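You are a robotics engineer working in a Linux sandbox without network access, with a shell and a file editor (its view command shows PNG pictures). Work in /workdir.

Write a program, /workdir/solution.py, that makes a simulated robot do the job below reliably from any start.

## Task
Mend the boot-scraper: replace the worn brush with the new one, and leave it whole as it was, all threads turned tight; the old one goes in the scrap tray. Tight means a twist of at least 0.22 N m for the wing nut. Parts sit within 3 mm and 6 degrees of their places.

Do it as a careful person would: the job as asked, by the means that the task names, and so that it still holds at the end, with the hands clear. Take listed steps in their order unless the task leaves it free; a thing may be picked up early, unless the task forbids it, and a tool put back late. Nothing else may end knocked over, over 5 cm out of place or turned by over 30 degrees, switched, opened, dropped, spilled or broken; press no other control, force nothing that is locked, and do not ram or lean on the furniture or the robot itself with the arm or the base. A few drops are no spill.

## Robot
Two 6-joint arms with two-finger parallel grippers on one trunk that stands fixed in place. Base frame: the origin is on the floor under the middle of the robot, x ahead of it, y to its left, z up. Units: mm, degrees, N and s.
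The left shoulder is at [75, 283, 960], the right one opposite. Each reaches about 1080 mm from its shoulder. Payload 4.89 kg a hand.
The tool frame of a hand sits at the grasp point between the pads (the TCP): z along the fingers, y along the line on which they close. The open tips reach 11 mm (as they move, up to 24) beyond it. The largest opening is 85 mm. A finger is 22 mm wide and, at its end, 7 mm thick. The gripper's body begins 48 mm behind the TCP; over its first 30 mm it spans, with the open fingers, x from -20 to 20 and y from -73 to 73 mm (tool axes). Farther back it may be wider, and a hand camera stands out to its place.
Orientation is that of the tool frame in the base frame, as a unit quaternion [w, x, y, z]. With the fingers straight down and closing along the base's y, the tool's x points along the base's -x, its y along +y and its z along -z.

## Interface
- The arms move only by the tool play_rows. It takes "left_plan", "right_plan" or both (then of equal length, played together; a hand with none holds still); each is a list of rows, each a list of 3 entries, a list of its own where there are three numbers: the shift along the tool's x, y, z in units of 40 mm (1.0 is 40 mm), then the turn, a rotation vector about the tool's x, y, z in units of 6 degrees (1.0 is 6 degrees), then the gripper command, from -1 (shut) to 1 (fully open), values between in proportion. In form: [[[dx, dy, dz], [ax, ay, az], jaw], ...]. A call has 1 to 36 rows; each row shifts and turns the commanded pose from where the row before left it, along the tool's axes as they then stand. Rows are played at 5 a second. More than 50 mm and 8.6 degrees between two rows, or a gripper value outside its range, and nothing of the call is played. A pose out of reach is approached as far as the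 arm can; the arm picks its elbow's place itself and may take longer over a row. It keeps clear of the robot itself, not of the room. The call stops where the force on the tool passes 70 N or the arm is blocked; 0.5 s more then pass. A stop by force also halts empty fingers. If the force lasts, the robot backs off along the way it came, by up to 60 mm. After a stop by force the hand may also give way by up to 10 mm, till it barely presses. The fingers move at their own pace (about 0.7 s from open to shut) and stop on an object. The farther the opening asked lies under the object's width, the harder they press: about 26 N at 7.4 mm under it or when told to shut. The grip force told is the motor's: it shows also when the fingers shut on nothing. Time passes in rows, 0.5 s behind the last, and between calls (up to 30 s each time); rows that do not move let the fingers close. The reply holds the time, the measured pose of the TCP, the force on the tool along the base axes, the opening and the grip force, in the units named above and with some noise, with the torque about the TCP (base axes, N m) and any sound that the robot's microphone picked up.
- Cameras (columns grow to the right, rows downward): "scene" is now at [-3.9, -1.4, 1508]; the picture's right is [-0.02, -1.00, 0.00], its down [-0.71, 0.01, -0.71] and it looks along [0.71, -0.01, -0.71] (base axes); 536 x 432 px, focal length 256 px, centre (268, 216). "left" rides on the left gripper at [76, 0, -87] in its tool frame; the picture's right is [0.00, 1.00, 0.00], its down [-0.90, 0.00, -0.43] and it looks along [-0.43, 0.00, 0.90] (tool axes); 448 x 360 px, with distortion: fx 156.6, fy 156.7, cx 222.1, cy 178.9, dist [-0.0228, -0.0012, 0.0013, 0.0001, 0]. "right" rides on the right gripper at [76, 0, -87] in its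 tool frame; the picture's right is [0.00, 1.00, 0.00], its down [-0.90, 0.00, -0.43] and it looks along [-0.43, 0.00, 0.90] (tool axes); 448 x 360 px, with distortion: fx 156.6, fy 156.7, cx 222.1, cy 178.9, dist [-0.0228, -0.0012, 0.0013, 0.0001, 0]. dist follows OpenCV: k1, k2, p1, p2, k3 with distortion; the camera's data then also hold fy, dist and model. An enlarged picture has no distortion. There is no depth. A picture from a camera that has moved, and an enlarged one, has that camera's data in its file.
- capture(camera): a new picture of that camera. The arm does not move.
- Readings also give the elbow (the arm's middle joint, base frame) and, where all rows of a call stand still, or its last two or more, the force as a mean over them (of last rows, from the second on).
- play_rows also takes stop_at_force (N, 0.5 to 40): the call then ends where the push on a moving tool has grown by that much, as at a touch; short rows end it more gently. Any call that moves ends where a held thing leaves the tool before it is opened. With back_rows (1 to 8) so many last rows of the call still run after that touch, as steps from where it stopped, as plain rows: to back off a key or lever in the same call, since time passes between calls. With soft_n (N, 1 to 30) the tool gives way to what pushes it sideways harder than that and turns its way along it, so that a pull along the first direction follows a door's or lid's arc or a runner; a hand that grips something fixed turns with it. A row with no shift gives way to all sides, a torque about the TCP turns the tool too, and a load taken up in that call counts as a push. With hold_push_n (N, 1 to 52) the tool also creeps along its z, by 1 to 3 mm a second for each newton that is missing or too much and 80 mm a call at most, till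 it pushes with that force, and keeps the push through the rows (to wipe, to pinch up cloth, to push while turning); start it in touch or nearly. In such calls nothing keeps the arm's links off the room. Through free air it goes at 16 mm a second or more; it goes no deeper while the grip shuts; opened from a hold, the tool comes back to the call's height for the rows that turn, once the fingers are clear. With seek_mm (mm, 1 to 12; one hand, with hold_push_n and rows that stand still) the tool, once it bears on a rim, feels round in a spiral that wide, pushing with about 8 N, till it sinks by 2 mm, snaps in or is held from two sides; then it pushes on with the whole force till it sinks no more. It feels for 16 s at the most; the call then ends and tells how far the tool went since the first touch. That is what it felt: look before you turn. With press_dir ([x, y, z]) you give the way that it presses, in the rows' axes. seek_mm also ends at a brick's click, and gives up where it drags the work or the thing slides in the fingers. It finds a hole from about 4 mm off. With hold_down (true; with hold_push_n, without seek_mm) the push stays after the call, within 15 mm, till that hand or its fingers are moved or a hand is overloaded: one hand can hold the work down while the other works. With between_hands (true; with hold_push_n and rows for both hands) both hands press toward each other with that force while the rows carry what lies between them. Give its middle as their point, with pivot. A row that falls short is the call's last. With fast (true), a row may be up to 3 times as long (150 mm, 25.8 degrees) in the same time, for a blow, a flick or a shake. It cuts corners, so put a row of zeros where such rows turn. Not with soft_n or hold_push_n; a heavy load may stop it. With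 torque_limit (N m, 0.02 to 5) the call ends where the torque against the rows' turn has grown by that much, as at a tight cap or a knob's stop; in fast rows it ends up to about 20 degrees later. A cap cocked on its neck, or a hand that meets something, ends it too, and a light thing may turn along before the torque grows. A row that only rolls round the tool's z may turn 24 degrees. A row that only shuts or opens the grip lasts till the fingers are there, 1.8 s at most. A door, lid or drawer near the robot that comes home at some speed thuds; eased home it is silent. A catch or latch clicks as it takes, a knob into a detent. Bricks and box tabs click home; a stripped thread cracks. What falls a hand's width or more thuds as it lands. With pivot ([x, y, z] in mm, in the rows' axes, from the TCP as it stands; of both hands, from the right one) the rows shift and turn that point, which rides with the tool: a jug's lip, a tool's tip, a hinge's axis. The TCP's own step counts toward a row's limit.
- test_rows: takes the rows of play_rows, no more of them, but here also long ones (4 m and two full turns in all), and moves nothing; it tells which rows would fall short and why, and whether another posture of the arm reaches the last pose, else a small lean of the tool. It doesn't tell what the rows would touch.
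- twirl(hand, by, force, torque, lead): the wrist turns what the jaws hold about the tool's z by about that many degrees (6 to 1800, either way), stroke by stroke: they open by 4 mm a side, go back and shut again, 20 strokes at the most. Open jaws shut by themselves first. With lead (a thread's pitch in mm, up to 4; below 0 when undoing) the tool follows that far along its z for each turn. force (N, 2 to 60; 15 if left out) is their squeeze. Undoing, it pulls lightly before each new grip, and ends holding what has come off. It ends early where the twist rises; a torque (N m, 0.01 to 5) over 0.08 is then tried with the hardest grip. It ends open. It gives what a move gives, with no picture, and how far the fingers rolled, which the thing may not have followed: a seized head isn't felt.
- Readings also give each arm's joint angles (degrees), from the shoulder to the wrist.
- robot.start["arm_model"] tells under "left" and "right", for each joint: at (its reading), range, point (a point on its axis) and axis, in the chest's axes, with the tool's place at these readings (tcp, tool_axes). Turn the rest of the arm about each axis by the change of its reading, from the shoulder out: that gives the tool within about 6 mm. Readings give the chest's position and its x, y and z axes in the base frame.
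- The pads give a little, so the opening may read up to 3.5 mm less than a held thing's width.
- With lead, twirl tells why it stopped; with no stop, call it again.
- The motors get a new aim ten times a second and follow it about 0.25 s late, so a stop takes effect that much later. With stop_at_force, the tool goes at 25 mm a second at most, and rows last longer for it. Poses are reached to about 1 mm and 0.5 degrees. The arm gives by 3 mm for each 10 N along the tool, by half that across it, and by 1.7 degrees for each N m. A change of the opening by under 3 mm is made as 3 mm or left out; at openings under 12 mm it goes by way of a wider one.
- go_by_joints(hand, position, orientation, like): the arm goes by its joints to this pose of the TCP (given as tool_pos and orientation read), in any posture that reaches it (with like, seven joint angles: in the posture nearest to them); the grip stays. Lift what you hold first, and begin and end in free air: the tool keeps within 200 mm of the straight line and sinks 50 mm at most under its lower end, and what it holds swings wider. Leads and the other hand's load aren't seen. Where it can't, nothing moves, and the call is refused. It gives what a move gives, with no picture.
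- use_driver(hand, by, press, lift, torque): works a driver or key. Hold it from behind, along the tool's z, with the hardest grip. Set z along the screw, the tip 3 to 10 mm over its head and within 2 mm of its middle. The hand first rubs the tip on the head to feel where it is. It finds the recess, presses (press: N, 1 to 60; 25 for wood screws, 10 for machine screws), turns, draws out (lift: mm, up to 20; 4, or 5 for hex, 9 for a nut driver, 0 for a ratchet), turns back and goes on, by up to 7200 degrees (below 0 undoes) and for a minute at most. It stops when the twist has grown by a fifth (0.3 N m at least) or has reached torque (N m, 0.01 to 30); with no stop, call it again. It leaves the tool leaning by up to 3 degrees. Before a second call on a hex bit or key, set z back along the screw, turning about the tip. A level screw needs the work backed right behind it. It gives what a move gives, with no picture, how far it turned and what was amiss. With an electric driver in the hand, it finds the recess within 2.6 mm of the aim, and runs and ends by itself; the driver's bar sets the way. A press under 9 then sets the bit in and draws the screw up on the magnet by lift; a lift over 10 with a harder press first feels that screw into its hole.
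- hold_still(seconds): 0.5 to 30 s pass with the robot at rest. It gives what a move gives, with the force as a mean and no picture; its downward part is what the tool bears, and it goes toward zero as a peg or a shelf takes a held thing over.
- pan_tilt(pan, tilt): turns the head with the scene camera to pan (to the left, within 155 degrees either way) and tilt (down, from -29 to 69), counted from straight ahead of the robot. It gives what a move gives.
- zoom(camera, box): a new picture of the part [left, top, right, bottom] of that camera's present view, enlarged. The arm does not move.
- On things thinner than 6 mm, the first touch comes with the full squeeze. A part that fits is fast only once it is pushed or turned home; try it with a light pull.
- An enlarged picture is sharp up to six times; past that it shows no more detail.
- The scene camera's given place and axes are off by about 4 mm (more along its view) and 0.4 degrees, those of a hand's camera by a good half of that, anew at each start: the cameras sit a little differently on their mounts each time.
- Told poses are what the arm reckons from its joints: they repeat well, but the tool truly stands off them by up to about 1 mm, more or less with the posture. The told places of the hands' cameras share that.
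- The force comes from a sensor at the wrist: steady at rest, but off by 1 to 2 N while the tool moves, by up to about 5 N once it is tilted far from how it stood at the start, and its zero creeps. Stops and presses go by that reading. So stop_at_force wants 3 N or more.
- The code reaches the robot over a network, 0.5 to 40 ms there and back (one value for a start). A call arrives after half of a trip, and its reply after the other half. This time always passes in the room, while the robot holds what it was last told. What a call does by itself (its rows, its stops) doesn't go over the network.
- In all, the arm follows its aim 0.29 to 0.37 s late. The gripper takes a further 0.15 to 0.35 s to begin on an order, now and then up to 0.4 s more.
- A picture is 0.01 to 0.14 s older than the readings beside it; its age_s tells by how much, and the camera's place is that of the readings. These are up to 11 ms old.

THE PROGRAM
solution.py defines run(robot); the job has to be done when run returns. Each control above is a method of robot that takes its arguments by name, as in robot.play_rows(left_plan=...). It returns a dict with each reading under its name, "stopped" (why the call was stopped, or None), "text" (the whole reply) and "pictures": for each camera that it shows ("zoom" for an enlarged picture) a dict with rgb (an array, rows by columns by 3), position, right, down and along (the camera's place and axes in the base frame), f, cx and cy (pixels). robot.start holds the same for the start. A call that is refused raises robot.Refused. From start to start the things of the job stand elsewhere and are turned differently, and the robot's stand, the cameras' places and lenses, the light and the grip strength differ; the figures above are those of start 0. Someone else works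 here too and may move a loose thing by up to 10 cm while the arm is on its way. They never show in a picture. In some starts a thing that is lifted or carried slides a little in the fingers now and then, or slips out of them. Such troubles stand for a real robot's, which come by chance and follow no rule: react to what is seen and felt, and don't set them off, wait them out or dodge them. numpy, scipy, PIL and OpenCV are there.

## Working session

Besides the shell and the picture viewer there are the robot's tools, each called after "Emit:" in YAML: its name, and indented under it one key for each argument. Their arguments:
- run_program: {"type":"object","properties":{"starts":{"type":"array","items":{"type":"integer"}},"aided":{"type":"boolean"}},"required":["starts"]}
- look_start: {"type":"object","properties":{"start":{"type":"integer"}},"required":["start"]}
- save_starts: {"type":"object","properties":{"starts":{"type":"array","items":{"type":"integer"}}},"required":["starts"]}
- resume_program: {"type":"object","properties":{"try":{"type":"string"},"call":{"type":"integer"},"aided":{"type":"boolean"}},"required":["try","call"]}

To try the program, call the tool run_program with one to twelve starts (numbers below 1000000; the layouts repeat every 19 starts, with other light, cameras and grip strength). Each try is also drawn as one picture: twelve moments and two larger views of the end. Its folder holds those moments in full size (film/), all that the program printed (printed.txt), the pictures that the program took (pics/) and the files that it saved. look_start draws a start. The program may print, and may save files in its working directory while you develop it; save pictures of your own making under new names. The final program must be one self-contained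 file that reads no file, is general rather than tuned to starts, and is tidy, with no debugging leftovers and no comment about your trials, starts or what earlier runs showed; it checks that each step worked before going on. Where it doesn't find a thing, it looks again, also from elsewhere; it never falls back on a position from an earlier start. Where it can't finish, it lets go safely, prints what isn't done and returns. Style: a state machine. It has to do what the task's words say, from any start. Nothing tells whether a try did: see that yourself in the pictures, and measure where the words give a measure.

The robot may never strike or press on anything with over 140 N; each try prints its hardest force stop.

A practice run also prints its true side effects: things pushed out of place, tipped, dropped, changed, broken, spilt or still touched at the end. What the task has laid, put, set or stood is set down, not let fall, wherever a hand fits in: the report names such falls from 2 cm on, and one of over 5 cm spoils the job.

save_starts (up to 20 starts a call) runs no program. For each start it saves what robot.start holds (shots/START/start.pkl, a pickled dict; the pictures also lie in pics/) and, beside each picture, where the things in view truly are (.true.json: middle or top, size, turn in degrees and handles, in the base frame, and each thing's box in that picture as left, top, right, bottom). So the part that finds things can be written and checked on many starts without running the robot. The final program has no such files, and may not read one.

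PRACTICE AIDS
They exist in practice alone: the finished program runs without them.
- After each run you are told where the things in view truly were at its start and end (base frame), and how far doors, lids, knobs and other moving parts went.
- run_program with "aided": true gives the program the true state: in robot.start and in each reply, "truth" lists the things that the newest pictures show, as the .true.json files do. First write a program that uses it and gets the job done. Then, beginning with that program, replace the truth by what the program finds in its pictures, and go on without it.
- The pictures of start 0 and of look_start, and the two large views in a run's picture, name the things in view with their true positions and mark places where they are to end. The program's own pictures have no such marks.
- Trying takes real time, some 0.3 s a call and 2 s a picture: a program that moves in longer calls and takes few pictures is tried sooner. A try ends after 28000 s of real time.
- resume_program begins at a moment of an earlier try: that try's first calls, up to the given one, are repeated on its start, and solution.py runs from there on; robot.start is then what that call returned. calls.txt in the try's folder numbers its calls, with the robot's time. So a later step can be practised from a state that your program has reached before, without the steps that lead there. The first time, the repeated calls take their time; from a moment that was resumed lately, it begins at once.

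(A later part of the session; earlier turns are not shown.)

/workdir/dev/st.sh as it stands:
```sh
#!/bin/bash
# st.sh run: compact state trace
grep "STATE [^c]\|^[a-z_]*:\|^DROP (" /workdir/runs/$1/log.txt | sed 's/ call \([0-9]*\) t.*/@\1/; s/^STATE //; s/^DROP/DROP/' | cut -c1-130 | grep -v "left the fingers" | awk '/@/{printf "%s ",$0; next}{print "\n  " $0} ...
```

```bash
cd /workdir && wc -l src/*.py && ls runs | tail -20 && dev/st.sh 021_start21
```

```text
  110 src/a_geom.py
  221 src/b_models.py
  199 src/c_view.py
   82 src/d_colour.py
  110 src/dl_locate.py
  244 src/e_arm.py
   75 src/f_things.py
  103 src/fr_grips.py
  292 src/g_sight.py
  589 src/h_job.py
 2025 total
017_start6
018_start10
018_start13
018_start14
018_start7
018_start8
018_start9
019_start11
019_start12
019_start15
019_start3
020_start16
020_start17
020_start18
020_start3
021_start17
021_start18
021_start19
021_start20
021_start21
survey@0 learn_camera@4 unscrew lay_down@88 
  DROP ('left wing nut', 'bench') at [735.93  93.2   59.31] yaw 0.0 tilt 0.1
S@94 pick_up@110 lay_down@118 learn_camera@133 unscrew lay_down@213 
  DROP ('right wing nut', 'bench') at [ 735.16 -279.08  114.42] yaw 9.5 tilt 0.3
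S@220 TA@234 SR@242 S@250 pick_up@266 lay_down@277 pick_up@294 lay_down@306 
  DROP ('left side brush', 'bench') at [734.51  56.44 114.09] yaw -89.8 tilt 0.1
S@310 TA@328 SR@336 S@344 pick_up@365 lay_down@373 pick_up@385 lay_down@405 pick_up@418 put 
  slide_down: the new brush cannot be made out between the fingers
  find_parking: there is no bare place for the new brush
  find_parking: there is no bare place for the new brush
  find_parking: there is no bare place for the new brush
  find_parking: there is no bare place for the new brush
  find_parking: there is no bare place for the new brush
  find_parking: there is no bare place for the new brush
  find_parking: there is no bare place for the new brush
  find_parking: there is no bare place for the new brush
  find_parking: there is no bare place for the new brush
give_up@516 
```

```bash
cd /workdir && cat src/h_job.py | head -520
```

```text
# ---------------------------------------------------------------- the job

TIGHT = 0.38                # N m; well over the least that counts as tight
GATE = 192.0                # from the scraper's middle, along the line of the studs
LOWEST_CARRY = 50.0
TRIES = 10                  # for each step of the agenda


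class Job(Workplace):
    """The state machine. Each state is a method that returns the next state."""

    def __init__(self, robot):
        super().__init__(robot)
        nuts, blocks = self.nuts, self.blocks
        self.agenda = [(nuts[1], "bench"), (nuts[-1], "bench"), (blocks[-1], "bench"), (blocks[1], "bench"),
                       (self.worn, "tray"), (self.new, "seat"),
                       (blocks[-1], "seat"), (blocks[1], "seat"), (nuts[1], "seat"), (nuts[-1], "seat")]
        self.troubles = 0

    @property
    def part(self):
        return self.agenda[0][0]

    @property
    def goal(self):
        return self.agenda[0][1]

    @property
    def arm(self):
        return self.part.arm

    def run(self, state):
        while state:
            try:
                state = state()
            except Trouble as trouble:
                print(f"{state.__name__}: {trouble}")
                self.troubles += 1
                state = self.recover if self.troubles < TRIES else self.give_up

    # ---- states

    def survey(self):
        """Finds the scraper, the tray and the new brush with the head's camera."""
        middle, halves = (800, 0), (400, 800)
        self.find(self.scraper, Plan(View(self.robot.start["pictures"]["scene"], BENCH_HEIGHT), middle, halves, 5))
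        missing = [self.scraper, self.tray, self.new]
        for plan in self.head_plans(middle, halves, 5):
            missing = [thing for thing in missing if not self.find(thing, plan)]
            if not missing:
                return self.choose
        print("Not to be found: " + ", ".join(thing.name for thing in missing))
        return self.give_up

    def choose(self):
        """Picks the state that brings the agenda's first part nearer to its goal."""
        while self.agenda and self.part.where == self.goal:
            self.agenda.pop(0)
            self.troubles = 0
        if not self.agenda:
            return self.finish
        if self.troubles >= TRIES:
            return self.give_up
        for arm in self.arms:
            if arm is not self.arm:
                self.rest(arm)
        if not self.arm.calibrated:
            return self.learn_camera
        where = self.part.where
        self.arm.tallest = self.part.top()
        if where == "lost":
            return self.search
        if where in ("bench", "astray") and self.grip_for(self.part, self.part.at) is None:
            return self.take_anyhow
        if (self.goal == "bench" or where == "askew") and self.part.parking is None:
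            return self.find_parking
        if where == "askew":
            return self.set_right
        if where == "hand":
            return self.put_on if self.goal == "seat" else self.lay_down
        if self.part.kind is NUT and where in ("seat", "thread"):
            return self.reach_nut
        return self.pick_up

    def learn_camera(self):
        """Calibrates the hand's camera, and measures with it what lies on its side of the bench."""
        arm = self.arm
        if arm is self.new.arm:
            self.calibrate(arm)
            self.sight(self.new, arm, lambda: self.look_at(self.new, arm, lambda: self.over(self.new, 200)))
        else:
            self.calibrate(arm)
            self.sight_tray()
        return self.choose

    def find_parking(self):
        part = self.part
        for plan in self.bench_plans(part):
            part.parking = self.parking_for(part, plan, part.grip if part.where == "askew" else None)
            if part.parking is not None:
                return self.choose
        raise Trouble(f"there is no bare place for the {part.name}")

    def reach_nut(self):
        """Finds a nut on its stud and brings the open fingers down beside it."""
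        nut, arm = self.part, self.arm
        arm.grip(HUB_OPENING)
        self.sight_nut(nut)
        hub = self.hub_grip(nut)
        arm.travel(at_height(hub, arm.tool[2, 3]))
        if arm.feel(hub, 8, 5):
            raise Trouble(f"the fingers met something beside the {nut.name}")
        return self.screw_on if self.goal == "seat" else self.unscrew

    def unscrew(self):
        nut, arm = self.part, self.arm
        for _ in range(20):
            stroke = self.take_hub(nut)
            arm.play(arm.roll_rows(stroke, pitch=THREAD_PITCH))
            self.note_turn(nut, stroke)
            if not arm.feel(shifted(arm.tool, z=10), 5):
                self.hold(nut, inverse(hand_pose(HUB_GRIP_HEIGHT)))
                return self.choose
        raise Trouble(f"the {nut.name} does not come off")

    def pick_up(self):
        """Takes an upright part in its usual grip, after a look at where it is to go."""
        part, arm, kind = self.part, self.arm, self.part.kind
        arm.grip(OPEN)
        if self.goal == "tray":
            self.sight_tray()
        elif self.goal == "seat" and not self.on_a_stud(part):
            self.sight_studs(part)
        self.sight_part(part)
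        grip = self.grip_for(part, part.at)
        if grip is None:
            raise Trouble(f"the usual grip on the {part.name} cannot be taken")
        tool = part.at @ grip
        arm.travel(arm.within_reach(at_height(tool, arm.tool[2, 3])))
        arm.grip(kind.opening)
        arm.move(at_height(tool, part.corners()[:, 2].max() + 30), 25)
        self.take(part, tool, inverse(grip), kind.width)
        if kind is BRUSH:
            self.learn_tufts(part)
        if self.on_a_stud(part):
            self.slide(part, STUD_TOP + 8)
        return self.choose

    def lay_down(self):
        """Sets the part on the bench or into the tray."""
        part, arm = self.part, self.arm
        if part.kind is NUT:
            self.look_at_load(part)
        if self.goal == "tray":
            place = self.tray_place()
            arm.travel(at_height(place @ inverse(part.in_hand), arm.safe_height()))
        else:
            place = self.turned_for(part, part.parking, 0)
            self.carry(part, place @ inverse(part.in_hand))
        self.set_down(part, place, self.goal)
        self.sight_part(part)
        return self.choose

    def put_on(self):
        """Brings the part over its stud or studs."""
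        part, arm = self.part, self.arm
        if part.kind is BRUSH:
            self.swing(part)
        else:
            self.carry(part, self.over_seat(part, 0))
        arm.travel(self.over_seat(part, STUD_TOP + 9))
        self.look_at_load(part)
        part.at = self.seat(part)
        return self.start_thread if part.kind is NUT else self.slide_down

    def slide_down(self):
        """Works a brush over the studs' tips and shoulders, then lowers it to its seat."""
        part, arm = self.part, self.arm
        for level in (STUD_TOP, STUD_SHOULDER):
            for radius in (1.3, 1.8, 2.4):
                arm.move(self.over_seat(part, level + 1.5), 4)
                arm.wiggle(self.over_seat(part, level - 4), radius)
                self.look_at_load(part)
                if part.feet().max() < level - 2.2:
                    break
            else:
                raise Trouble(f"the {part.name} does not go over a stud")
        height = part.seat[2, 3]
        self.slide(part, height + 5)
        if not arm.feel(self.over_seat(part, height - 8), part.kind.press):
            raise Trouble(f"the {part.name} did not come down on its seat")
        self.let_go(part, "seat")
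        self.sight_part(part)
        return self.choose

    def start_thread(self):
        """Sets the nut on the stud's tip, turns it under a light push, and pulls to try the thread."""
        nut, arm = self.part, self.arm
        arm.move(self.over_seat(nut, STUD_TOP + 3), 4)
        if not arm.feel(self.over_seat(nut, STUD_TOP - 5), 3):
            raise Trouble(f"the {nut.name} missed its stud")
        nut.at = upright(self.stud(nut.stud)[:3, 3], yaw_of(arm.tool @ nut.in_hand))
        arm.play(arm.roll_rows(180, 15), hold_push_n=4)
        if not arm.feel(shifted(arm.tool, z=10), 8):
            raise Trouble(f"the thread did not take the {nut.name}")
        self.note_turn(nut, 180)
        arm.held, nut.where = None, "thread"
        return self.screw_on

    def screw_on(self):
        """Runs the nut down until it bears, slowly for the last turn."""
        nut, arm = self.part, self.arm
        for _ in range(16):
            stroke = self.take_hub(nut)
            before, step = arm.twist(arm.tool), 10 if nut.at[2, 3] > BLOCK_TOP + THREAD_PITCH else 5
            bears = arm.play(arm.roll_rows(stroke, step, THREAD_PITCH), torque_limit=0.2)
            self.note_turn(nut, before - arm.twist(arm.tool))
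            if bears:
                return self.tighten
        raise Trouble(f"the {nut.name} does not come to bear")

    def tighten(self):
        """Turns on in small steps until the twist is reached, and looks that the nut sits on the side brush."""
        nut, arm = self.part, self.arm
        if arm.twist(arm.tool) < 70 - WRIST_TURN:
            self.take_hub(nut)
        twists = [0.0, 0.0]
        while min(twists[-2:]) < TIGHT:
            if len(twists) > 40 or arm.twist(arm.tool) < -WRIST_TURN or len(twists) > 12 and max(twists) < 0.12:
                raise Trouble(f"the {nut.name} does not get tight")
            twists.append(arm.wring(4 if twists[-1] < 0.2 else 2 if twists[-1] < TIGHT else 0.5))
        arm.grip(HUB_OPENING)
        self.sight_nut(nut)
        if nut.at[2, 3] > BLOCK_TOP + 2.5:
            raise Trouble(f"the {nut.name} stands over its seat")
        nut.where = "seat"
        print(f"The {nut.name} is tight: {max(twists):.2f} N m.")
        return self.choose

    def search(self):
        """Looks for a part that has fallen or is not where it was left."""
        part, arm = self.part, self.arm
        arm.grip(OPEN)
        relief = self.relief(part, 1)
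        for guess in self.guesses(part, relief):
            at = self.make_out(part, guess, relief)
            if at is not None:
                part.at, part.where = at, "astray"
                if part.kind is NUT and self.on_a_stud(part) and at[2, 3] < STUD_TOP - 2.5:
                    part.where = "thread"
                elif tilt_of(at) < 5 and at[2, 3] < 2.5:
                    part.at = at_height(levelled(at), 0)
                    part.where = "bench" if distance(at, self.usual_parking(part)) < 40 else "astray"
                return self.choose
        print(f"The {part.name} is not to be found.")
        return self.give_up

    def take_anyhow(self):
        """Takes a part that the usual grip cannot, in a way that lets it be set down better."""
        part, arm = self.part, self.arm
        self.troubles += 1
        grips = makeshift_grips(part, self.relief(part), lambda tool: self.overreach(arm, tool))
        for plan in self.bench_plans(part) if grips else ():
            for part.grip in grips[:8]:
                part.parking = self.parking_for(part, plan, part.grip)
                if part.parking is not None:
                    tool = part.grip.tool
                    arm.grip(part.grip.opening)
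                    arm.travel(shifted(tool, *70 * way_out(tool)))
                    self.take(part, tool, part.grip.in_hand, part.grip.width)
                    part.where = "askew"
                    if arm.feel(shifted(arm.tool, z=45), 15, 4):
                        raise Trouble(f"the {part.name} is caught on something")
                    return self.choose
        return self.draw_out

    def draw_out(self):
        """Draws a part that the fingers cannot get round toward the open, under their shut tips."""
        part, arm = self.part, self.arm
        tool, shift = way_to_draw(part, self.relief(part), self.scraper.at[0, 3] - 60)
        part.where = "lost"
        if tool is None:
            raise Trouble(f"the fingers cannot get at the {part.name}")
        arm.grip(0.0)
        arm.travel(shifted(tool, z=12))
        if arm.feel(shifted(tool, z=-6), 3):
            arm.play(arm.rows_along(arm.way_to(shifted(arm.tool, *shift), 2)), hold_push_n=4,
                     press_dir=list(-arm.tool[2, :3]))
        arm.rise()
        return self.choose

    def set_right(self):
        """Lets a part in a makeshift grip settle on the bench, to be looked at afresh."""
        part, arm = self.part, self.arm
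        arm.travel(shifted(part.parking @ inverse(part.in_hand), z=60))
        self.set_down(part, part.parking, "lost")
        return self.choose

    def recover(self):
        """Lifts the hand clear, with the part if it still has it, to go on with a fresh look."""
        part, arm = self.part, self.arm
        if self.scraper.at is None or self.tray.at is None or self.new.at is None:
            return self.survey
        part.parking = None
        if not arm.held:
            arm.grip(min(max(arm.opening, arm.width + 20), OPEN))
        elif part.where == "hand":
            self.look_at_load(part)
            part.at = arm.tool @ part.in_hand
            if self.on_a_stud(part):
                self.slide(part, STUD_TOP + 8)
        arm.feel(arm.within_reach(at_height(arm.tool, max(arm.safe_height(), arm.tool[2, 3]))), 15, 5)
        if part.where == "hand" and self.goal == "seat":
            self.sight_studs(part)
        return self.choose

    def give_up(self):
        """Sets down what is held, takes the hands away and tells what is left."""
        for arm in self.arms:
            try:
                if arm.held:
                    arm.travel(shifted(arm.tool, *(self.usual_parking(arm.held)[:2, 3] - arm.tool[:2, 3])))
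                    arm.feel(at_height(arm.tool, 10), 4, 3)
                    self.let_go(arm.held, "lost")
                self.rest(arm)
            except Trouble as trouble:
                print(f"give_up: {trouble}")
        print("Not done: " + "; ".join(f"{part.name} to the {goal}" for part, goal in self.agenda))

    def finish(self):
        for arm in self.arms:
            self.rest(arm)
        print("Done: the new brush is in, both wing nuts are tight and the worn brush is in the scrap tray.")

    # ---- helpers of the states

    def hold(self, part, in_hand):
        part.arm.held, part.arm.tallest = part, STUD_TOP
        part.where, part.in_hand, part.tufts = "hand", in_hand, None

    def take(self, part, tool, in_hand, width):
        """Brings the open fingers down round the part and shuts them. If that fails, the part counts as lost."""
        if part.where != "seat":
            part.where = "lost"
        if part.arm.feel(tool, 10, 5) and np.linalg.norm(part.arm.tool[:3, 3] - tool[:3, 3]) > 2.5:
            raise Trouble(f"the fingers met something beside the {part.name}")
        part.arm.shut_on(width, part.name)
        self.hold(part, in_hand)

    def set_down(self, part, place, where):
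        """Lowers the part to its place by feel. One that is askew may touch down early."""
        arm = part.arm
        for height, force, step in ((45, 6, 5), (8, 6, 5), (-14, part.kind.press, 1)):
            if height > 0 and part.where == "hand":
                self.look_at_load(part)
            if arm.feel(shifted(place, z=height) @ inverse(part.in_hand), force, step):
                if height > (10 if part.where == "askew" else 0):
                    raise Trouble(f"something is in the way of the {part.name}")
                part.at, part.parking = place, None
                return self.let_go(part, where)
        raise Trouble(f"the {part.name} did not come down on its place")

    def let_go(self, part, where):
        arm = part.arm
        opening = part.grip.opening if part.where == "askew" else part.kind.opening
        arm.held, part.where = None, where
        arm.grip(opening)
        arm.move(arm.within_reach(shifted(arm.tool, *max(part.kind.hover, 35) * way_out(arm.tool))), 25)

    def turned_for(self, part, place, yaw):
        """Of the like ways in which the held part can lie at the place, the one that turns the hand nearest to `yaw`."""
        ways = [place @ upright((0, 0, 0), turn) for turn in range(0, 360, part.period)]
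        return min(ways, key=lambda way: abs(wrap(yaw_of(way @ inverse(part.in_hand) @ DOWN) - yaw)))

    def over_seat(self, part, height):
        """The tool that holds the part in line with its seat, with its foot at the height."""
        return self.turned_for(part, at_height(self.seat(part), height), part.hand_yaw) @ inverse(part.in_hand)

    def slide(self, part, height):
        """Takes the held part along its studs to a height, and levels it on the way whenever it has tipped."""
        arm = part.arm
        for _ in range(8):
            now = arm.tool @ part.in_hand
            if np.abs(part.feet() - height).max() < 2.5:
                return
            level = self.turned_for(part, at_height(levelled(part.at), now[2, 3]), yaw_of(arm.tool @ DOWN))
            if tilt_of(now) > 1.5:
                arm.move(level @ inverse(part.in_hand))
            arm.feel(shifted(level, z=np.clip(height - now[2, 3], -45, 45)) @ inverse(part.in_hand), 10, 4)
            self.look_at_load(part)
        raise Trouble(f"the {part.name} sticks on a stud")

    def grip_for(self, part, at, relief=None):
        """The usual grip on the part at a pose, as the tool in the part's axes; None if that cannot be taken.

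        It is as upright as the arm's reach allows, there and over the part's seat.
        """
        arm, kind = part.arm, part.kind
        if tilt_of(at) > 10:
            return None
        lift, relief = STUD_TOP + 9, relief or self.relief(part)
        yaws = sorted(kind.grip_yaws, key=lambda yaw: abs(wrap(yaw_of(at) + yaw - 20 * arm.sign)))
        for lean, yaw in itertools.product(kind.leans, yaws):
            grip = hand_pose(kind.grip_height, yaw, lean)
            places = [at, at_height(at, lift)]
            if self.goal == "seat" and kind is not NUT:
                seat = at_height(self.seat(part), lift)
                places.append(seat if kind is BLOCK else seat @ upright((0, 0, 0), 90 + 90 * arm.sign - yaw))
            if all(arm.reaches(place @ grip) for place in places) and (
                    distance(at, self.seat(part)) < 5 or arm.fits(at @ grip, kind.opening, relief)):
                return grip
        return None

    def usual_parking(self, part):
        x, y = part.kind.parking
        return self.scraper.at @ upright((x, y * part.arm.sign, 0), yaw_of(part.seat))

    def bench_plans(self, part):
        """Maps of the bench round the part's usual parking place."""
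        arm, wish = part.arm, self.usual_parking(part)[:3, 3]
        for aside in ((0, 0), (-30, 150 * arm.sign), (-60, -60 * arm.sign)):
            tool = at_height(arm.tool if arm.held else hand_pose(0), max(arm.safe_height(), 150 + part.shape.radius))
            arm.travel(arm.aimed_at(tool, wish, 40, aside))
            plan = Plan(arm.look(), wish[:2], (240, 420), 2.5)
            plan.mark_bare(placed(part.shape.solids, part.at, 8) if part.where in ("astray", "bench") else [])
            yield plan

    def parking_for(self, part, plan, grip):
        """The part's pose at the bare place nearest to its usual one, for the usual or a makeshift grip.

        What cannot be stood up at once is laid in front of the scraper, with its top toward the robot.
        """
        arm, relief, wish = part.arm, self.relief(part), self.usual_parking(part)
        ways, room = [upright((0, 0, 0), yaw_of(wish))], part.kind.room
        if grip:
            lying, room = way_down(part, grip)[0], room + 8
            if lying is None:
                return None
            ways = sorted((upright((0, 0, 0), yaw) @ lying for yaw in range(0, 360, 20)),
                          key=lambda way: abs(arm.twist(pose(wish[:3, 3]) @ way @ inverse(grip.in_hand))))
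            if tilt_of(lying) > 50:
                wish = self.scraper.at @ pose((-145, 120 * arm.sign, 0))
                ways = [way for way in ways if way[:2, 2] @ (-0.7, -0.7 * arm.sign) > 0.7]
        shifts = np.array([(x, y, 0) for x in range(-150, 31, 5) for y in range(-400, 401, 5)])
        spots = wish[:3, 3] + shifts[np.argsort(np.linalg.norm(shifts, axis=1))]
        spots = spots[spots[:, 0] > self.scraper.at[0, 3] - 150]
        wide = self.relief(part, int(room) | 1)
        outlines = [apply(way, part.shape.points[::max(1, len(part.shape.points) // 200)]) for way in ways]
        bare = np.stack([(plan.room(spots[:, None] + outline).min(1) >= room) &
                         (wide.clearance(spots[:, None] + outline + UP).min(1) >= 0) for outline in outlines], 1)
        for spot, way in np.argwhere(bare)[:600]:
            at = pose(spots[spot]) @ ways[way]
            if grip and not self.can_let_go(arm, at, grip, relief):
                continue
            if part.kind is BLOCK and self.new.where == "bench" and distance(at, self.new.at) < 113:
                continue
            if tilt_of(at) > 50 or self.grip_for(part, at_height(levelled(at), 0), relief) is not None:
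                return at
        return None

    def can_let_go(self, arm, at, grip, relief):
        tool, start = at @ inverse(grip.in_hand), at_height(grip.tool, 170)
        if not (arm.fits(shifted(tool, z=3), grip.opening, relief) and self.overreach(arm, tool) == 0
                and arm.reaches(tool) and arm.reaches(shifted(tool, z=70))):
            return False
        way = map(arm.within_reach, arm.way_to(at_height(tool, 170), 60, start=start))
        return max(self.overreach(arm, step) for step in way) <= self.overreach(arm, start) + 5

    def carry(self, part, goal):
        """Takes a nut or side brush to over the goal, no higher than it has to be.

        It leaves and nears its stud along the line of the studs, where a fall would not take it off the bench.
        """
        arm, relief, seat = part.arm, self.relief(part, 9), self.seat(part)
        gate = apply(self.scraper.at, (0, arm.sign * GATE, 0)) - (goal @ part.in_hand)[:3, 3]
        by_gate = (distance(arm.tool, seat) < 30) != (distance(goal, seat) < 30)

        def height_for(stop):
            points = np.vstack([hand_shape(round(arm.width)).points, apply(part.in_hand, part.shape.points)])
            way = [at_height(tool, 0) for tool in (arm.tool, *arm.way_to(stop, 8))]
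            return max(8 + max(-relief.clearance(apply(tool, points)).min() for tool in way),
                       LOWEST_CARRY - (way[-1] @ part.in_hand)[2, 3])

        for stop in [shifted(goal, *gate)] * by_gate + [goal]:
            if abs(height_for(stop) - arm.tool[2, 3]) > 2:
                arm.convey(at_height(arm.tool, height_for(stop)))
                self.look_at_load(part)
                arm.rise(height_for(stop))
            arm.convey(at_height(stop, height_for(stop)))

    def swing(self, part):
        """Takes the new brush into line with the studs; it is turned clear of whatever stands behind them."""
        arm, tool = part.arm, self.over_seat(part, STUD_TOP + 9)
        arm.rise()
        self.look_at_load(part)
        arm.rise()
        if distance(arm.tool, tool) > 30:
            arm.convey(arm.within_reach(shifted(arm.tool, x=tool[0, 3] - 10 - arm.tool[0, 3])))
            arm.convey(arm.within_reach(shifted(tool, *(arm.tool[:3, 3] - tool[:3, 3]))))

    def over(self, thing, height):
        return pose((*thing.at[:2, 3], 0)) @ hand_pose(height)

    def sight_part(self, part):
        """Measures a part on its seat or elsewhere; one that is not where it should be counts as lost."""
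        arm, seated = part.arm, part.where == "seat"

        def look():
            part.at = self.seat(part) if seated else part.at
            grip = self.grip_for(part, part.at)
            grip = hand_pose(part.kind.grip_height, part.kind.grip_yaws[0]) if grip is None else grip
            return self.look_at(part, arm, lambda: shifted(part.at @ grip, z=part.kind.hover))

        if seated and part.kind is BRUSH:
            self.sight_studs(part)
            part.at = self.seat(part)
        elif seated:
            self.sight(self.scraper, arm, look)
            self.note_stud(part.stud, part.at)
        elif not look():
```

```bash
cd /workdir && sed -n 520,600p src/h_job.py; cat src/g_sight.py
```

```text
        elif not look():
            part.where = "lost"
            raise Trouble(f"the {part.name} is not where it was left")

    def sight_studs(self, part):
        """Measures the part's stud or studs, with the hand turned as it is for putting the part on."""
        arm = part.arm
        tool = at_height(self.over_seat(part, 0) if arm.held else hand_pose(0, part.hand_yaw), arm.safe_height())
        self.sight(self.scraper, arm,
                   lambda: self.look_at_stud(part.stud, arm, tool) if part.stud else self.look_at_studs(arm, tool))

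    def sight_tray(self):
        tray, arm = self.tray, self.arm
        self.sight(tray, arm, lambda: self.look_at(tray, arm, lambda: self.over(tray, 230), reach=14))

    def tray_place(self):
        """Where the worn brush is to lie; the tray is measured again past it, before the brush is turned."""
        part, arm, tray = self.part, self.arm, self.tray

        def over_tray():
            tool = shifted(arm.tool, *(tray.at[:2, 3] - (arm.tool @ part.in_hand)[:2, 3]))
            return arm.best_view([shifted(tool, y=aside) for aside in (0, -90, 90)], apply(tray.at, tray.shape.edges[:, :3]))

        arm.rise()
        self.sight(tray, arm, lambda: self.look_at(tray, arm, over_tray, reach=14))
        return self.turned_for(part, at_height(tray.at, TRAY_FLOOR), 0)

    def sight_nut(self, nut):
        """Measures a nut on its stud, by way of the side brush under it."""
        arm, block = nut.arm, self.blocks[nut.stud]

        def look():
            block.at = self.seat(block)
            tool = arm.tool if distance(arm.tool, block.at) < 20 else self.over(block, 0)
            return self.look_at(block, arm, lambda: shifted(tool, *(at_height(block.at, 160)[:3, 3] - tool[:3, 3])))

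        self.sight(self.scraper, arm, look)
        start = at_height(block.at, BLOCK_TOP + 3)
        view = arm.look(apply(start, nut.shape.corners), 10)
        nut.at, matched = measure(nut.shape, start, view, (2.5, 2.5, 3.5, 0, 0, 90))
        if matched < EDGE_MATCH:
            nut.where = "lost"
            raise Trouble(f"the {nut.name} is not on its stud")
        self.note_stud(nut.stud, nut.at)

    def hub_grip(self, nut):
        """The tool across the nut's hub, turned so that the wrist has most of a half turn to give."""
        way = 1 if self.goal == "seat" else -1
        tools = [nut.at @ hand_pose(HUB_GRIP_HEIGHT, yaw) for yaw in (0, 180)]
        return max((tool for tool in tools if abs(nut.arm.twist(tool)) <= WRIST_TURN),
                   key=lambda tool: way * nut.arm.twist(tool))

    def take_hub(self, nut):
        """Opens, turns back and grips the nut's hub; returns the stroke that the wrist then has to give."""
        arm, hub = nut.arm, self.hub_grip(nut)
        arm.grip(HUB_OPENING)
        back = arm.twist(arm.tool) - arm.twist(hub)
        arm.play(arm.rows_along(arm.way_to(hub @ pose(turn=(0, 0, -back)), 10)) + arm.roll_rows(back))
        arm.shut_on(HUB_WIDTH, nut.name)
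        way = 1 if self.goal == "seat" else -1
        return way * min(180, WRIST_TURN + way * arm.twist(hub))

    def note_turn(self, nut, angle):
        height = max(nut.at[2, 3] - THREAD_PITCH * angle / 360, BLOCK_TOP)
        nut.at = at_height(nut.at @ upright((0, 0, 0), -angle), height)


def run(robot):
    job = Job(robot)
    job.run(job.survey)
# ---------------------------------------------------------------- seeing where things are

EDGE_MATCH, SURE_MATCH = 0.4, 0.6
PATTERN_MATCH = 0.3
FOUND = 0.65                # of edges and colours together
STUD = stud_shape()


class Workplace:
    """The arms, the things, and the ways of finding out where the things are."""

    def __init__(self, robot):
        self.robot = robot
        self.arms = left, right = Arm(robot, "left"), Arm(robot, "right")
        self.scraper = Thing("boot-scraper", scraper_shape(), 360, 0.55)
        self.tray = Thing("scrap tray", tray_shape(), 180, 0.45)
        self.worn = Part("worn brush", BRUSH, brush_shape("grey", "dark"), left, 0, PLATE_TOP)
        self.new = Part("new brush", BRUSH, brush_shape("wood", "gold"), right, 0, PLATE_TOP, "bench")
        self.blocks = {arm.sign: Part(f"{arm.side} side brush", BLOCK, block_shape(), arm, arm.sign,
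                                      BLOCK_TOP - BLOCK_HEIGHT) for arm in self.arms}
        self.nuts = {arm.sign: Part(f"{arm.side} wing nut", NUT, nut_shape(), arm, arm.sign, BLOCK_TOP)
                     for arm in self.arms}
        self.parts = [self.worn, self.new, *self.blocks.values(), *self.nuts.values()]

    def seat(self, part):
        return self.scraper.at @ part.seat

    def stud(self, side):
        return self.scraper.at @ pose((0, side * STUD_OFFSET, STUD_TOP))

    def note_stud(self, side, at):
        """Shifts the scraper so that this stud stands at the pose."""
        self.scraper.at = shifted(self.scraper.at, *(at[:2, 3] - self.stud(side)[:2, 3]))

    def on_a_stud(self, part):
        holes = apply(part.at, part.kind.holes)
        return any(np.hypot(*(hole - self.stud(side)[:3, 3])[:2]) < 5 and hole[2] < STUD_TOP + 1
                   for hole in holes for side in (1, -1)) and tilt_of(part.at) < 10

    def relief(self, without, swell=3):
        """The relief of all that is known to stand on the bench, but for one part."""
        known = [(thing.shape, thing.at) for thing in (self.scraper, self.tray)]
        known += [(part.shape, self.seat(part) if part.where == "seat" else part.at)
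                  for part in self.parts if part is not without and part.where in ("seat", "bench", "tray")]
        return Relief(known, swell)

    def overreach(self, arm, tool):
        """How far the arm gets into the space behind the scraper, where other things stand."""
        x, y, z = apply(inverse(self.scraper.at), np.vstack(
            [apply(tool, hand_shape(OPEN).corners)] + [middle + (radius, 0, 0) for middle, radius in arm.joints(tool)])).T
        return float(((x - 95 - 0.25 * z) * (np.abs(y) < 330) * (z < 340)).max().clip(0))

    def rest(self, arm):
        """Takes the hand out of the other hand's way and out of the head's view; a load stays over the bench."""
        if not arm.resting:
            x, y = (480, 0) if self.scraper.at is None else (480, self.scraper.at[1, 3])
            if arm.held:
                arm.travel(shifted(arm.tool, *((self.scraper.at[0, 3] - 80, y + arm.sign * 420, 200) - arm.tool[:3, 3])))
            else:
                arm.travel(pose((x, y + arm.sign * 420, 0)) @ hand_pose(340))
            arm.resting = True

    # rough places

    def head_plans(self, middle, halves, cell):
        """Maps from the head's camera: as it stands, then turned."""
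        corners = np.array([(middle[0] + x * halves[0], middle[1] + y * halves[1], 0)
                            for x in (-1, 1) for y in (-1, 1)])
        for pan in (None, 0, 25, -25):
            for arm in self.arms:
                self.rest(arm)
            if pan is not None:
                self.robot.pan_tilt(pan=pan, tilt=45)
            bench = np.mean([arm.bench for arm in self.arms])
            box = View(self.robot.capture(camera="scene")["pictures"]["scene"], bench).box_round(corners, 30)
            yield Plan(View(self.robot.zoom(camera="scene", box=box)["pictures"]["zoom"], bench), middle, halves, cell)

    def plans_round(self, thing, arm):
        """Maps of the bench round the thing's last place: from the hand, the head, and the hand elsewhere."""
        middle, cell = thing.at[:2, 3].copy(), min(thing.shape.spacing, 3.0) + 0.5
        half = 150 + np.linalg.norm(thing.shape.corners[:, :2], axis=1).max()

        def from_hand(x, y):
            tool = arm.tool if arm.held else hand_pose(0)
            x = min(middle[0] + x, self.scraper.at[0, 3] + 40) - (140 if arm.held else 0)
            arm.travel(arm.within_reach(shifted(tool, *((x, middle[1] + y, 250) - tool[:3, 3]))))
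            return Plan(arm.look(), middle, (half, half), cell)

        yield from_hand(0, 0)
        yield next(self.head_plans(middle, (half, half), cell))
        for y in (140, -140):
            yield from_hand(-40, y)

    def find(self, thing, plan):
        """Takes the thing's rough place from the map, if the map shows it."""
        yaws = np.arange(-60, 61, 3) if thing is self.scraper else np.arange(0, thing.period, 4)
        at, score = plan.find(thing.shape, yaws)
        if score > thing.likeness:
            thing.at, thing.measured = at, False
        return score > thing.likeness

    def sight(self, thing, arm, close_look):
        """Measures by `close_look`; where that does not see what it expects, searches for the thing first."""
        if not (thing.measured and close_look()):
            thing.measured, last = False, thing.at
            if not any(self.find(thing, plan) and close_look() for plan in self.plans_round(thing, arm)):
                thing.at = last
                raise Trouble(f"the {thing.name} is not to be seen")
            thing.measured = True

    # lost parts

    def views_of(self, arm, middle, halves, places, height):
        """Pictures of a box from places round it, with the empty hand."""
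        corners = middle + np.array(list(itertools.product((-1, 1), repeat=3))) * halves
        views = []
        for x, y in middle[:2] + places:
            arm.travel(arm.within_reach(pose((min(x + 76, self.scraper.at[0, 3] + 30), y, 0)) @ hand_pose(height)))
            views.append(arm.look(corners))
        return views

    def guesses(self, part, relief):
        """Poses at which a lost part may lie: on its studs, then by its colours in ever wider views."""
        arm, shape, last = part.arm, part.shape, apply(part.at, part.shape.centre)
        if part.kind is BRUSH and distance(part.at, self.seat(part)) < 20:
            yield self.seat(part)
        for shift in ((0, 0), (-30, 280 * arm.sign), (-30, -280 * arm.sign), (-60, 0)):
            middle, halves = np.array([*last[:2] + shift, 60]), np.array([230, 230, 60])
            views = self.views_of(arm, middle, halves, [(-120, 110), (-120, -110), (0, 0)], max(arm.safe_height(), 230))
            clues, tried = [Clues(view, shape, relief) for view in views], []
            for _ in range(2):
                at, likeness = likely_poses(shape, clues, relief, middle, halves, tried)[0]
                if likeness > 0:
                    tried.append(apply(at, shape.centre))
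                    yield at

    def make_out(self, part, guess, relief):
        """Looks closely for the part about the guess; returns its pose if it is there."""
        arm, shape, middle = part.arm, part.shape, apply(guess, part.shape.centre)
        corners = apply(guess, shape.corners)
        height = max(corners[:, 2].max() + 50, 160)
        views = self.views_of(arm, middle, np.ptp(corners, axis=0) / 2 + 12, [(0, -110), (-130, 0), (0, 110)], height)
        at, matched = fit_freely(shape, guess, views)
        if part.kind is BRUSH and matched > 0.55 and distance(at, self.seat(part)) < 4 and tilt_of(at) < 7:
            return at
        clues = [Clues(view, shape, relief) for view in views]
        starts = likely_poses(shape, clues, relief, middle, 0.5 * shape.radius + 8)[::3]
        fits = [(at, matched)] + [fit_freely(shape, start, views) for start, _ in starts]
        poses, matches = np.array([at for at, _ in fits]), np.array([matched for _, matched in fits])
        merits = matches + likeness_of(shape, Rotation.from_matrix(poses[:, :3, :3]), (poses @ [*shape.centre, 1])[:, :3],
                                       clues, relief, 400)
        return poses[merits.argmax()] if merits.max() > FOUND else None

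    # close looks

    def look_at(self, thing, arm, tool_for, reach=10.0, turn=6.0, rise=0.0):
        """Measures the thing from the tool pose that `tool_for` gives for its place; tells whether it is there."""
        for _ in range(3):
            arm.travel(arm.within_reach(tool_for()))
            view = arm.look(thing.corners(), reach)
            at, matched = measure(thing.shape, thing.at, view, (reach, reach, rise, 0, 0, turn))
            if matched < EDGE_MATCH:
                return False
            near = distance(at, thing.at) < 0.7 * reach and angle_between(at, thing.at) < max(0.8 * turn, 4)
            thing.at = at
            if near or turn >= thing.period / 2:
                return True
        return False

    def look_at_stud(self, side, arm, tool):
        """Measures a stud's tip from the robot's side, past what the hand holds."""
        block, tip, reach = self.blocks[side], self.stud(side), 10.0
        tools = [arm.aimed_at(tool, tip[:3, 3], ahead, -aside * self.scraper.at[:3, 0])
                 for ahead in (45, 10, -25) for aside in (60, 90)]
        arm.travel(arm.best_view(tools, apply(tip, STUD.corners * (2, 2, 1))))
        if block.where == "seat":
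            seat = self.seat(block)
            view = arm.look(apply(seat, block.shape.corners[:8]), reach)
            at, matched = measure(block.shape, seat, view, (reach, reach, 0, 0, 0, 5))
            if matched < EDGE_MATCH:
                return False
            tip, reach = at_height(at, STUD_TOP), 2.5
        tip, matched = measure(STUD, tip, arm.look(apply(tip, STUD.corners), reach), (reach, reach, 0, 0, 0, 0))
        if matched < EDGE_MATCH:
            return False
        self.note_stud(side, tip)
        return True

    def look_at_studs(self, arm, tool):
        """Measures both studs, and with them the scraper's turn."""
        tips = {}
        for side in (arm.sign, -arm.sign):
            if not self.look_at_stud(side, arm, tool):
                return False
            tips[side] = self.stud(side)[:3, 3]
        line = tips[1] - tips[-1]
        if abs(np.linalg.norm(line) - 2 * STUD_OFFSET) > 2.5:
            return False
        middle = (tips[1] + tips[-1]) / 2
        self.scraper.at = upright((*middle[:2], 0), np.degrees(np.arctan2(-line[0], line[1])))
        return True

    def view_of_load(self, part):
        return part.arm.look(apply(part.arm.tool @ part.in_hand, part.shape.corners), 8, past_load=False)

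    def fit_load(self, part, start, view, pitch, roll=0.0):
        spread = (3, 0.4, 3, 0.5, pitch, 0.3 + roll / 3)
        return fit_edges(part.shape, start, [view], spread, part.arm.tool, (2.5, 1.6, 1.0, 0.7, 0.5, 0.4, 0.4))

    def learn_tufts(self, part):
        """Notes how the bristles look while the gripped brush still lies flat."""
        view = self.view_of_load(part)
        at, matched = self.fit_load(part, part.arm.tool @ part.in_hand, view, 0)
        self.note_load(part, matched, at)
        part.tufts = Tufts(view, at)

    def look_at_load(self, part):
        """Measures how the part sits between the fingers. If it cannot be made out there, it counts as askew."""
        arm, tool, view = part.arm, part.arm.tool, self.view_of_load(part)
        roll = 28 if part.kind is NUT and arm.width < NUT.width - 10 else 6 if part.kind is NUT else 0
        near, wide, best = (2.5, 0, 2, 0, 2, roll), (14, 0, 12, 0, 20, min(roll, 6)), (0.0, None)
        for sunk, ranges in ((0, near), (2, wide), (22, wide)):
            at = search_edges(part.shape, shifted(tool @ part.in_hand, z=-sunk), view, ranges, tool)
            at, matched = self.fit_load(part, at, view, 3, roll)
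            if part.tufts and matched > EDGE_MATCH:
                for reach in (15, 2):
                    at, likeness = part.tufts.pitched(view, at, reach)
                    at, matched = self.fit_load(part, at, view, 0)
                matched *= likeness > PATTERN_MATCH
            best = max(best, (matched, at), key=lambda fit: fit[0])
            if best[0] > SURE_MATCH:
                break
        self.note_load(part, *best)

    def note_load(self, part, matched, at):
        tool = part.arm.tool
        if matched < EDGE_MATCH:
            part.where, part.grip = "askew", Grip(tool, part.in_hand, part.arm.width, 0)
            raise Trouble(f"the {part.name} cannot be made out between the fingers")
        part.in_hand = inverse(tool) @ at

    def calibrate(self, arm):
        """Learns how the camera sits on the hand from views round the side brush, and the bench's height by touch."""
        block, nut = self.blocks[arm.sign], self.nuts[arm.sign]
        arm.grip(OPEN)

        def views_round():
            block.at, views, places = self.seat(block), [], []
            arm.mount[:] = 0
            for yaw, ahead in ((90, 0), (0, 0), (-90, 0), (-90, 45)):
                tool = self.scraper.at @ pose((0, arm.sign * STUD_OFFSET, 0)) @ hand_pose(TRAVEL_HEIGHT + 8, yaw)
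                arm.travel(arm.within_reach(tool @ pose((-ahead / 2, -ahead, 0))))
                views.append(arm.look(block.corners()[:8], 12))
                at, matched = measure(block.shape, block.at, views[-1], (14, 14, 0, 0, 0, 4))
                if matched < EDGE_MATCH / 2:
                    return None
                places.append(at)
            block.at = shifted(places[0], *((places[2][:3, 3] - places[0][:3, 3]) / 2))
            arm.mount[:3] = (block.at[:3, 3] - places[0][:3, 3]) @ views[0].told[:3, :3]
            return views if fit(views) else None

        def fit(views):
            block.at, matched = fit_edges(block.shape, block.at, views, (3, 3, 0, 0, 0, 2), None,
                                          (4, 3, 2, 1.2, 0.8, 0.5, 0.4), (2.5, 2.5, 2.5, 0.25, 0.25, 0.25))
            return matched > EDGE_MATCH

        seen = []
        self.sight(self.scraper, arm, lambda: seen.append(views_round()) or seen[-1])
        views = seen[-1]
        nut.at, matched = measure(nut.shape, at_height(block.at, BLOCK_TOP), views[1], (2, 2, 0, 0, 0, 90))
        if matched < EDGE_MATCH:
            raise Trouble(f"the {nut.name} is not on its side brush")
        self.scraper.at = upright(self.scraper.at[:3, 3], yaw_of(block.at @ inverse(block.seat)))
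        self.note_stud(arm.sign, nut.at)
        straddle = min((nut.at @ hand_pose(fingertip_reach(32), yaw) for yaw in (0, 180)),
                       key=lambda tool: abs(arm.twist(tool)))
        arm.travel(at_height(straddle, TRAVEL_HEIGHT + 8))
        arm.grip(32.0)
        arm.move(shifted(straddle, z=12), 15)
        if not arm.feel(shifted(straddle, z=-12), 3):
            raise Trouble(f"the fingers did not touch the {block.name}")
        error = arm.tool[2, 3] - straddle[2, 3]
        arm.bench += error
        for view in views:
            view.told[2, 3] -= error
        arm.mount[:3] += error * views[0].told[2, :3]
        arm.move(shifted(arm.tool, z=8))
        arm.calibrated = fit(views)
        if not arm.calibrated:
            raise Trouble(f"the {arm.side} camera's views do not agree")
```

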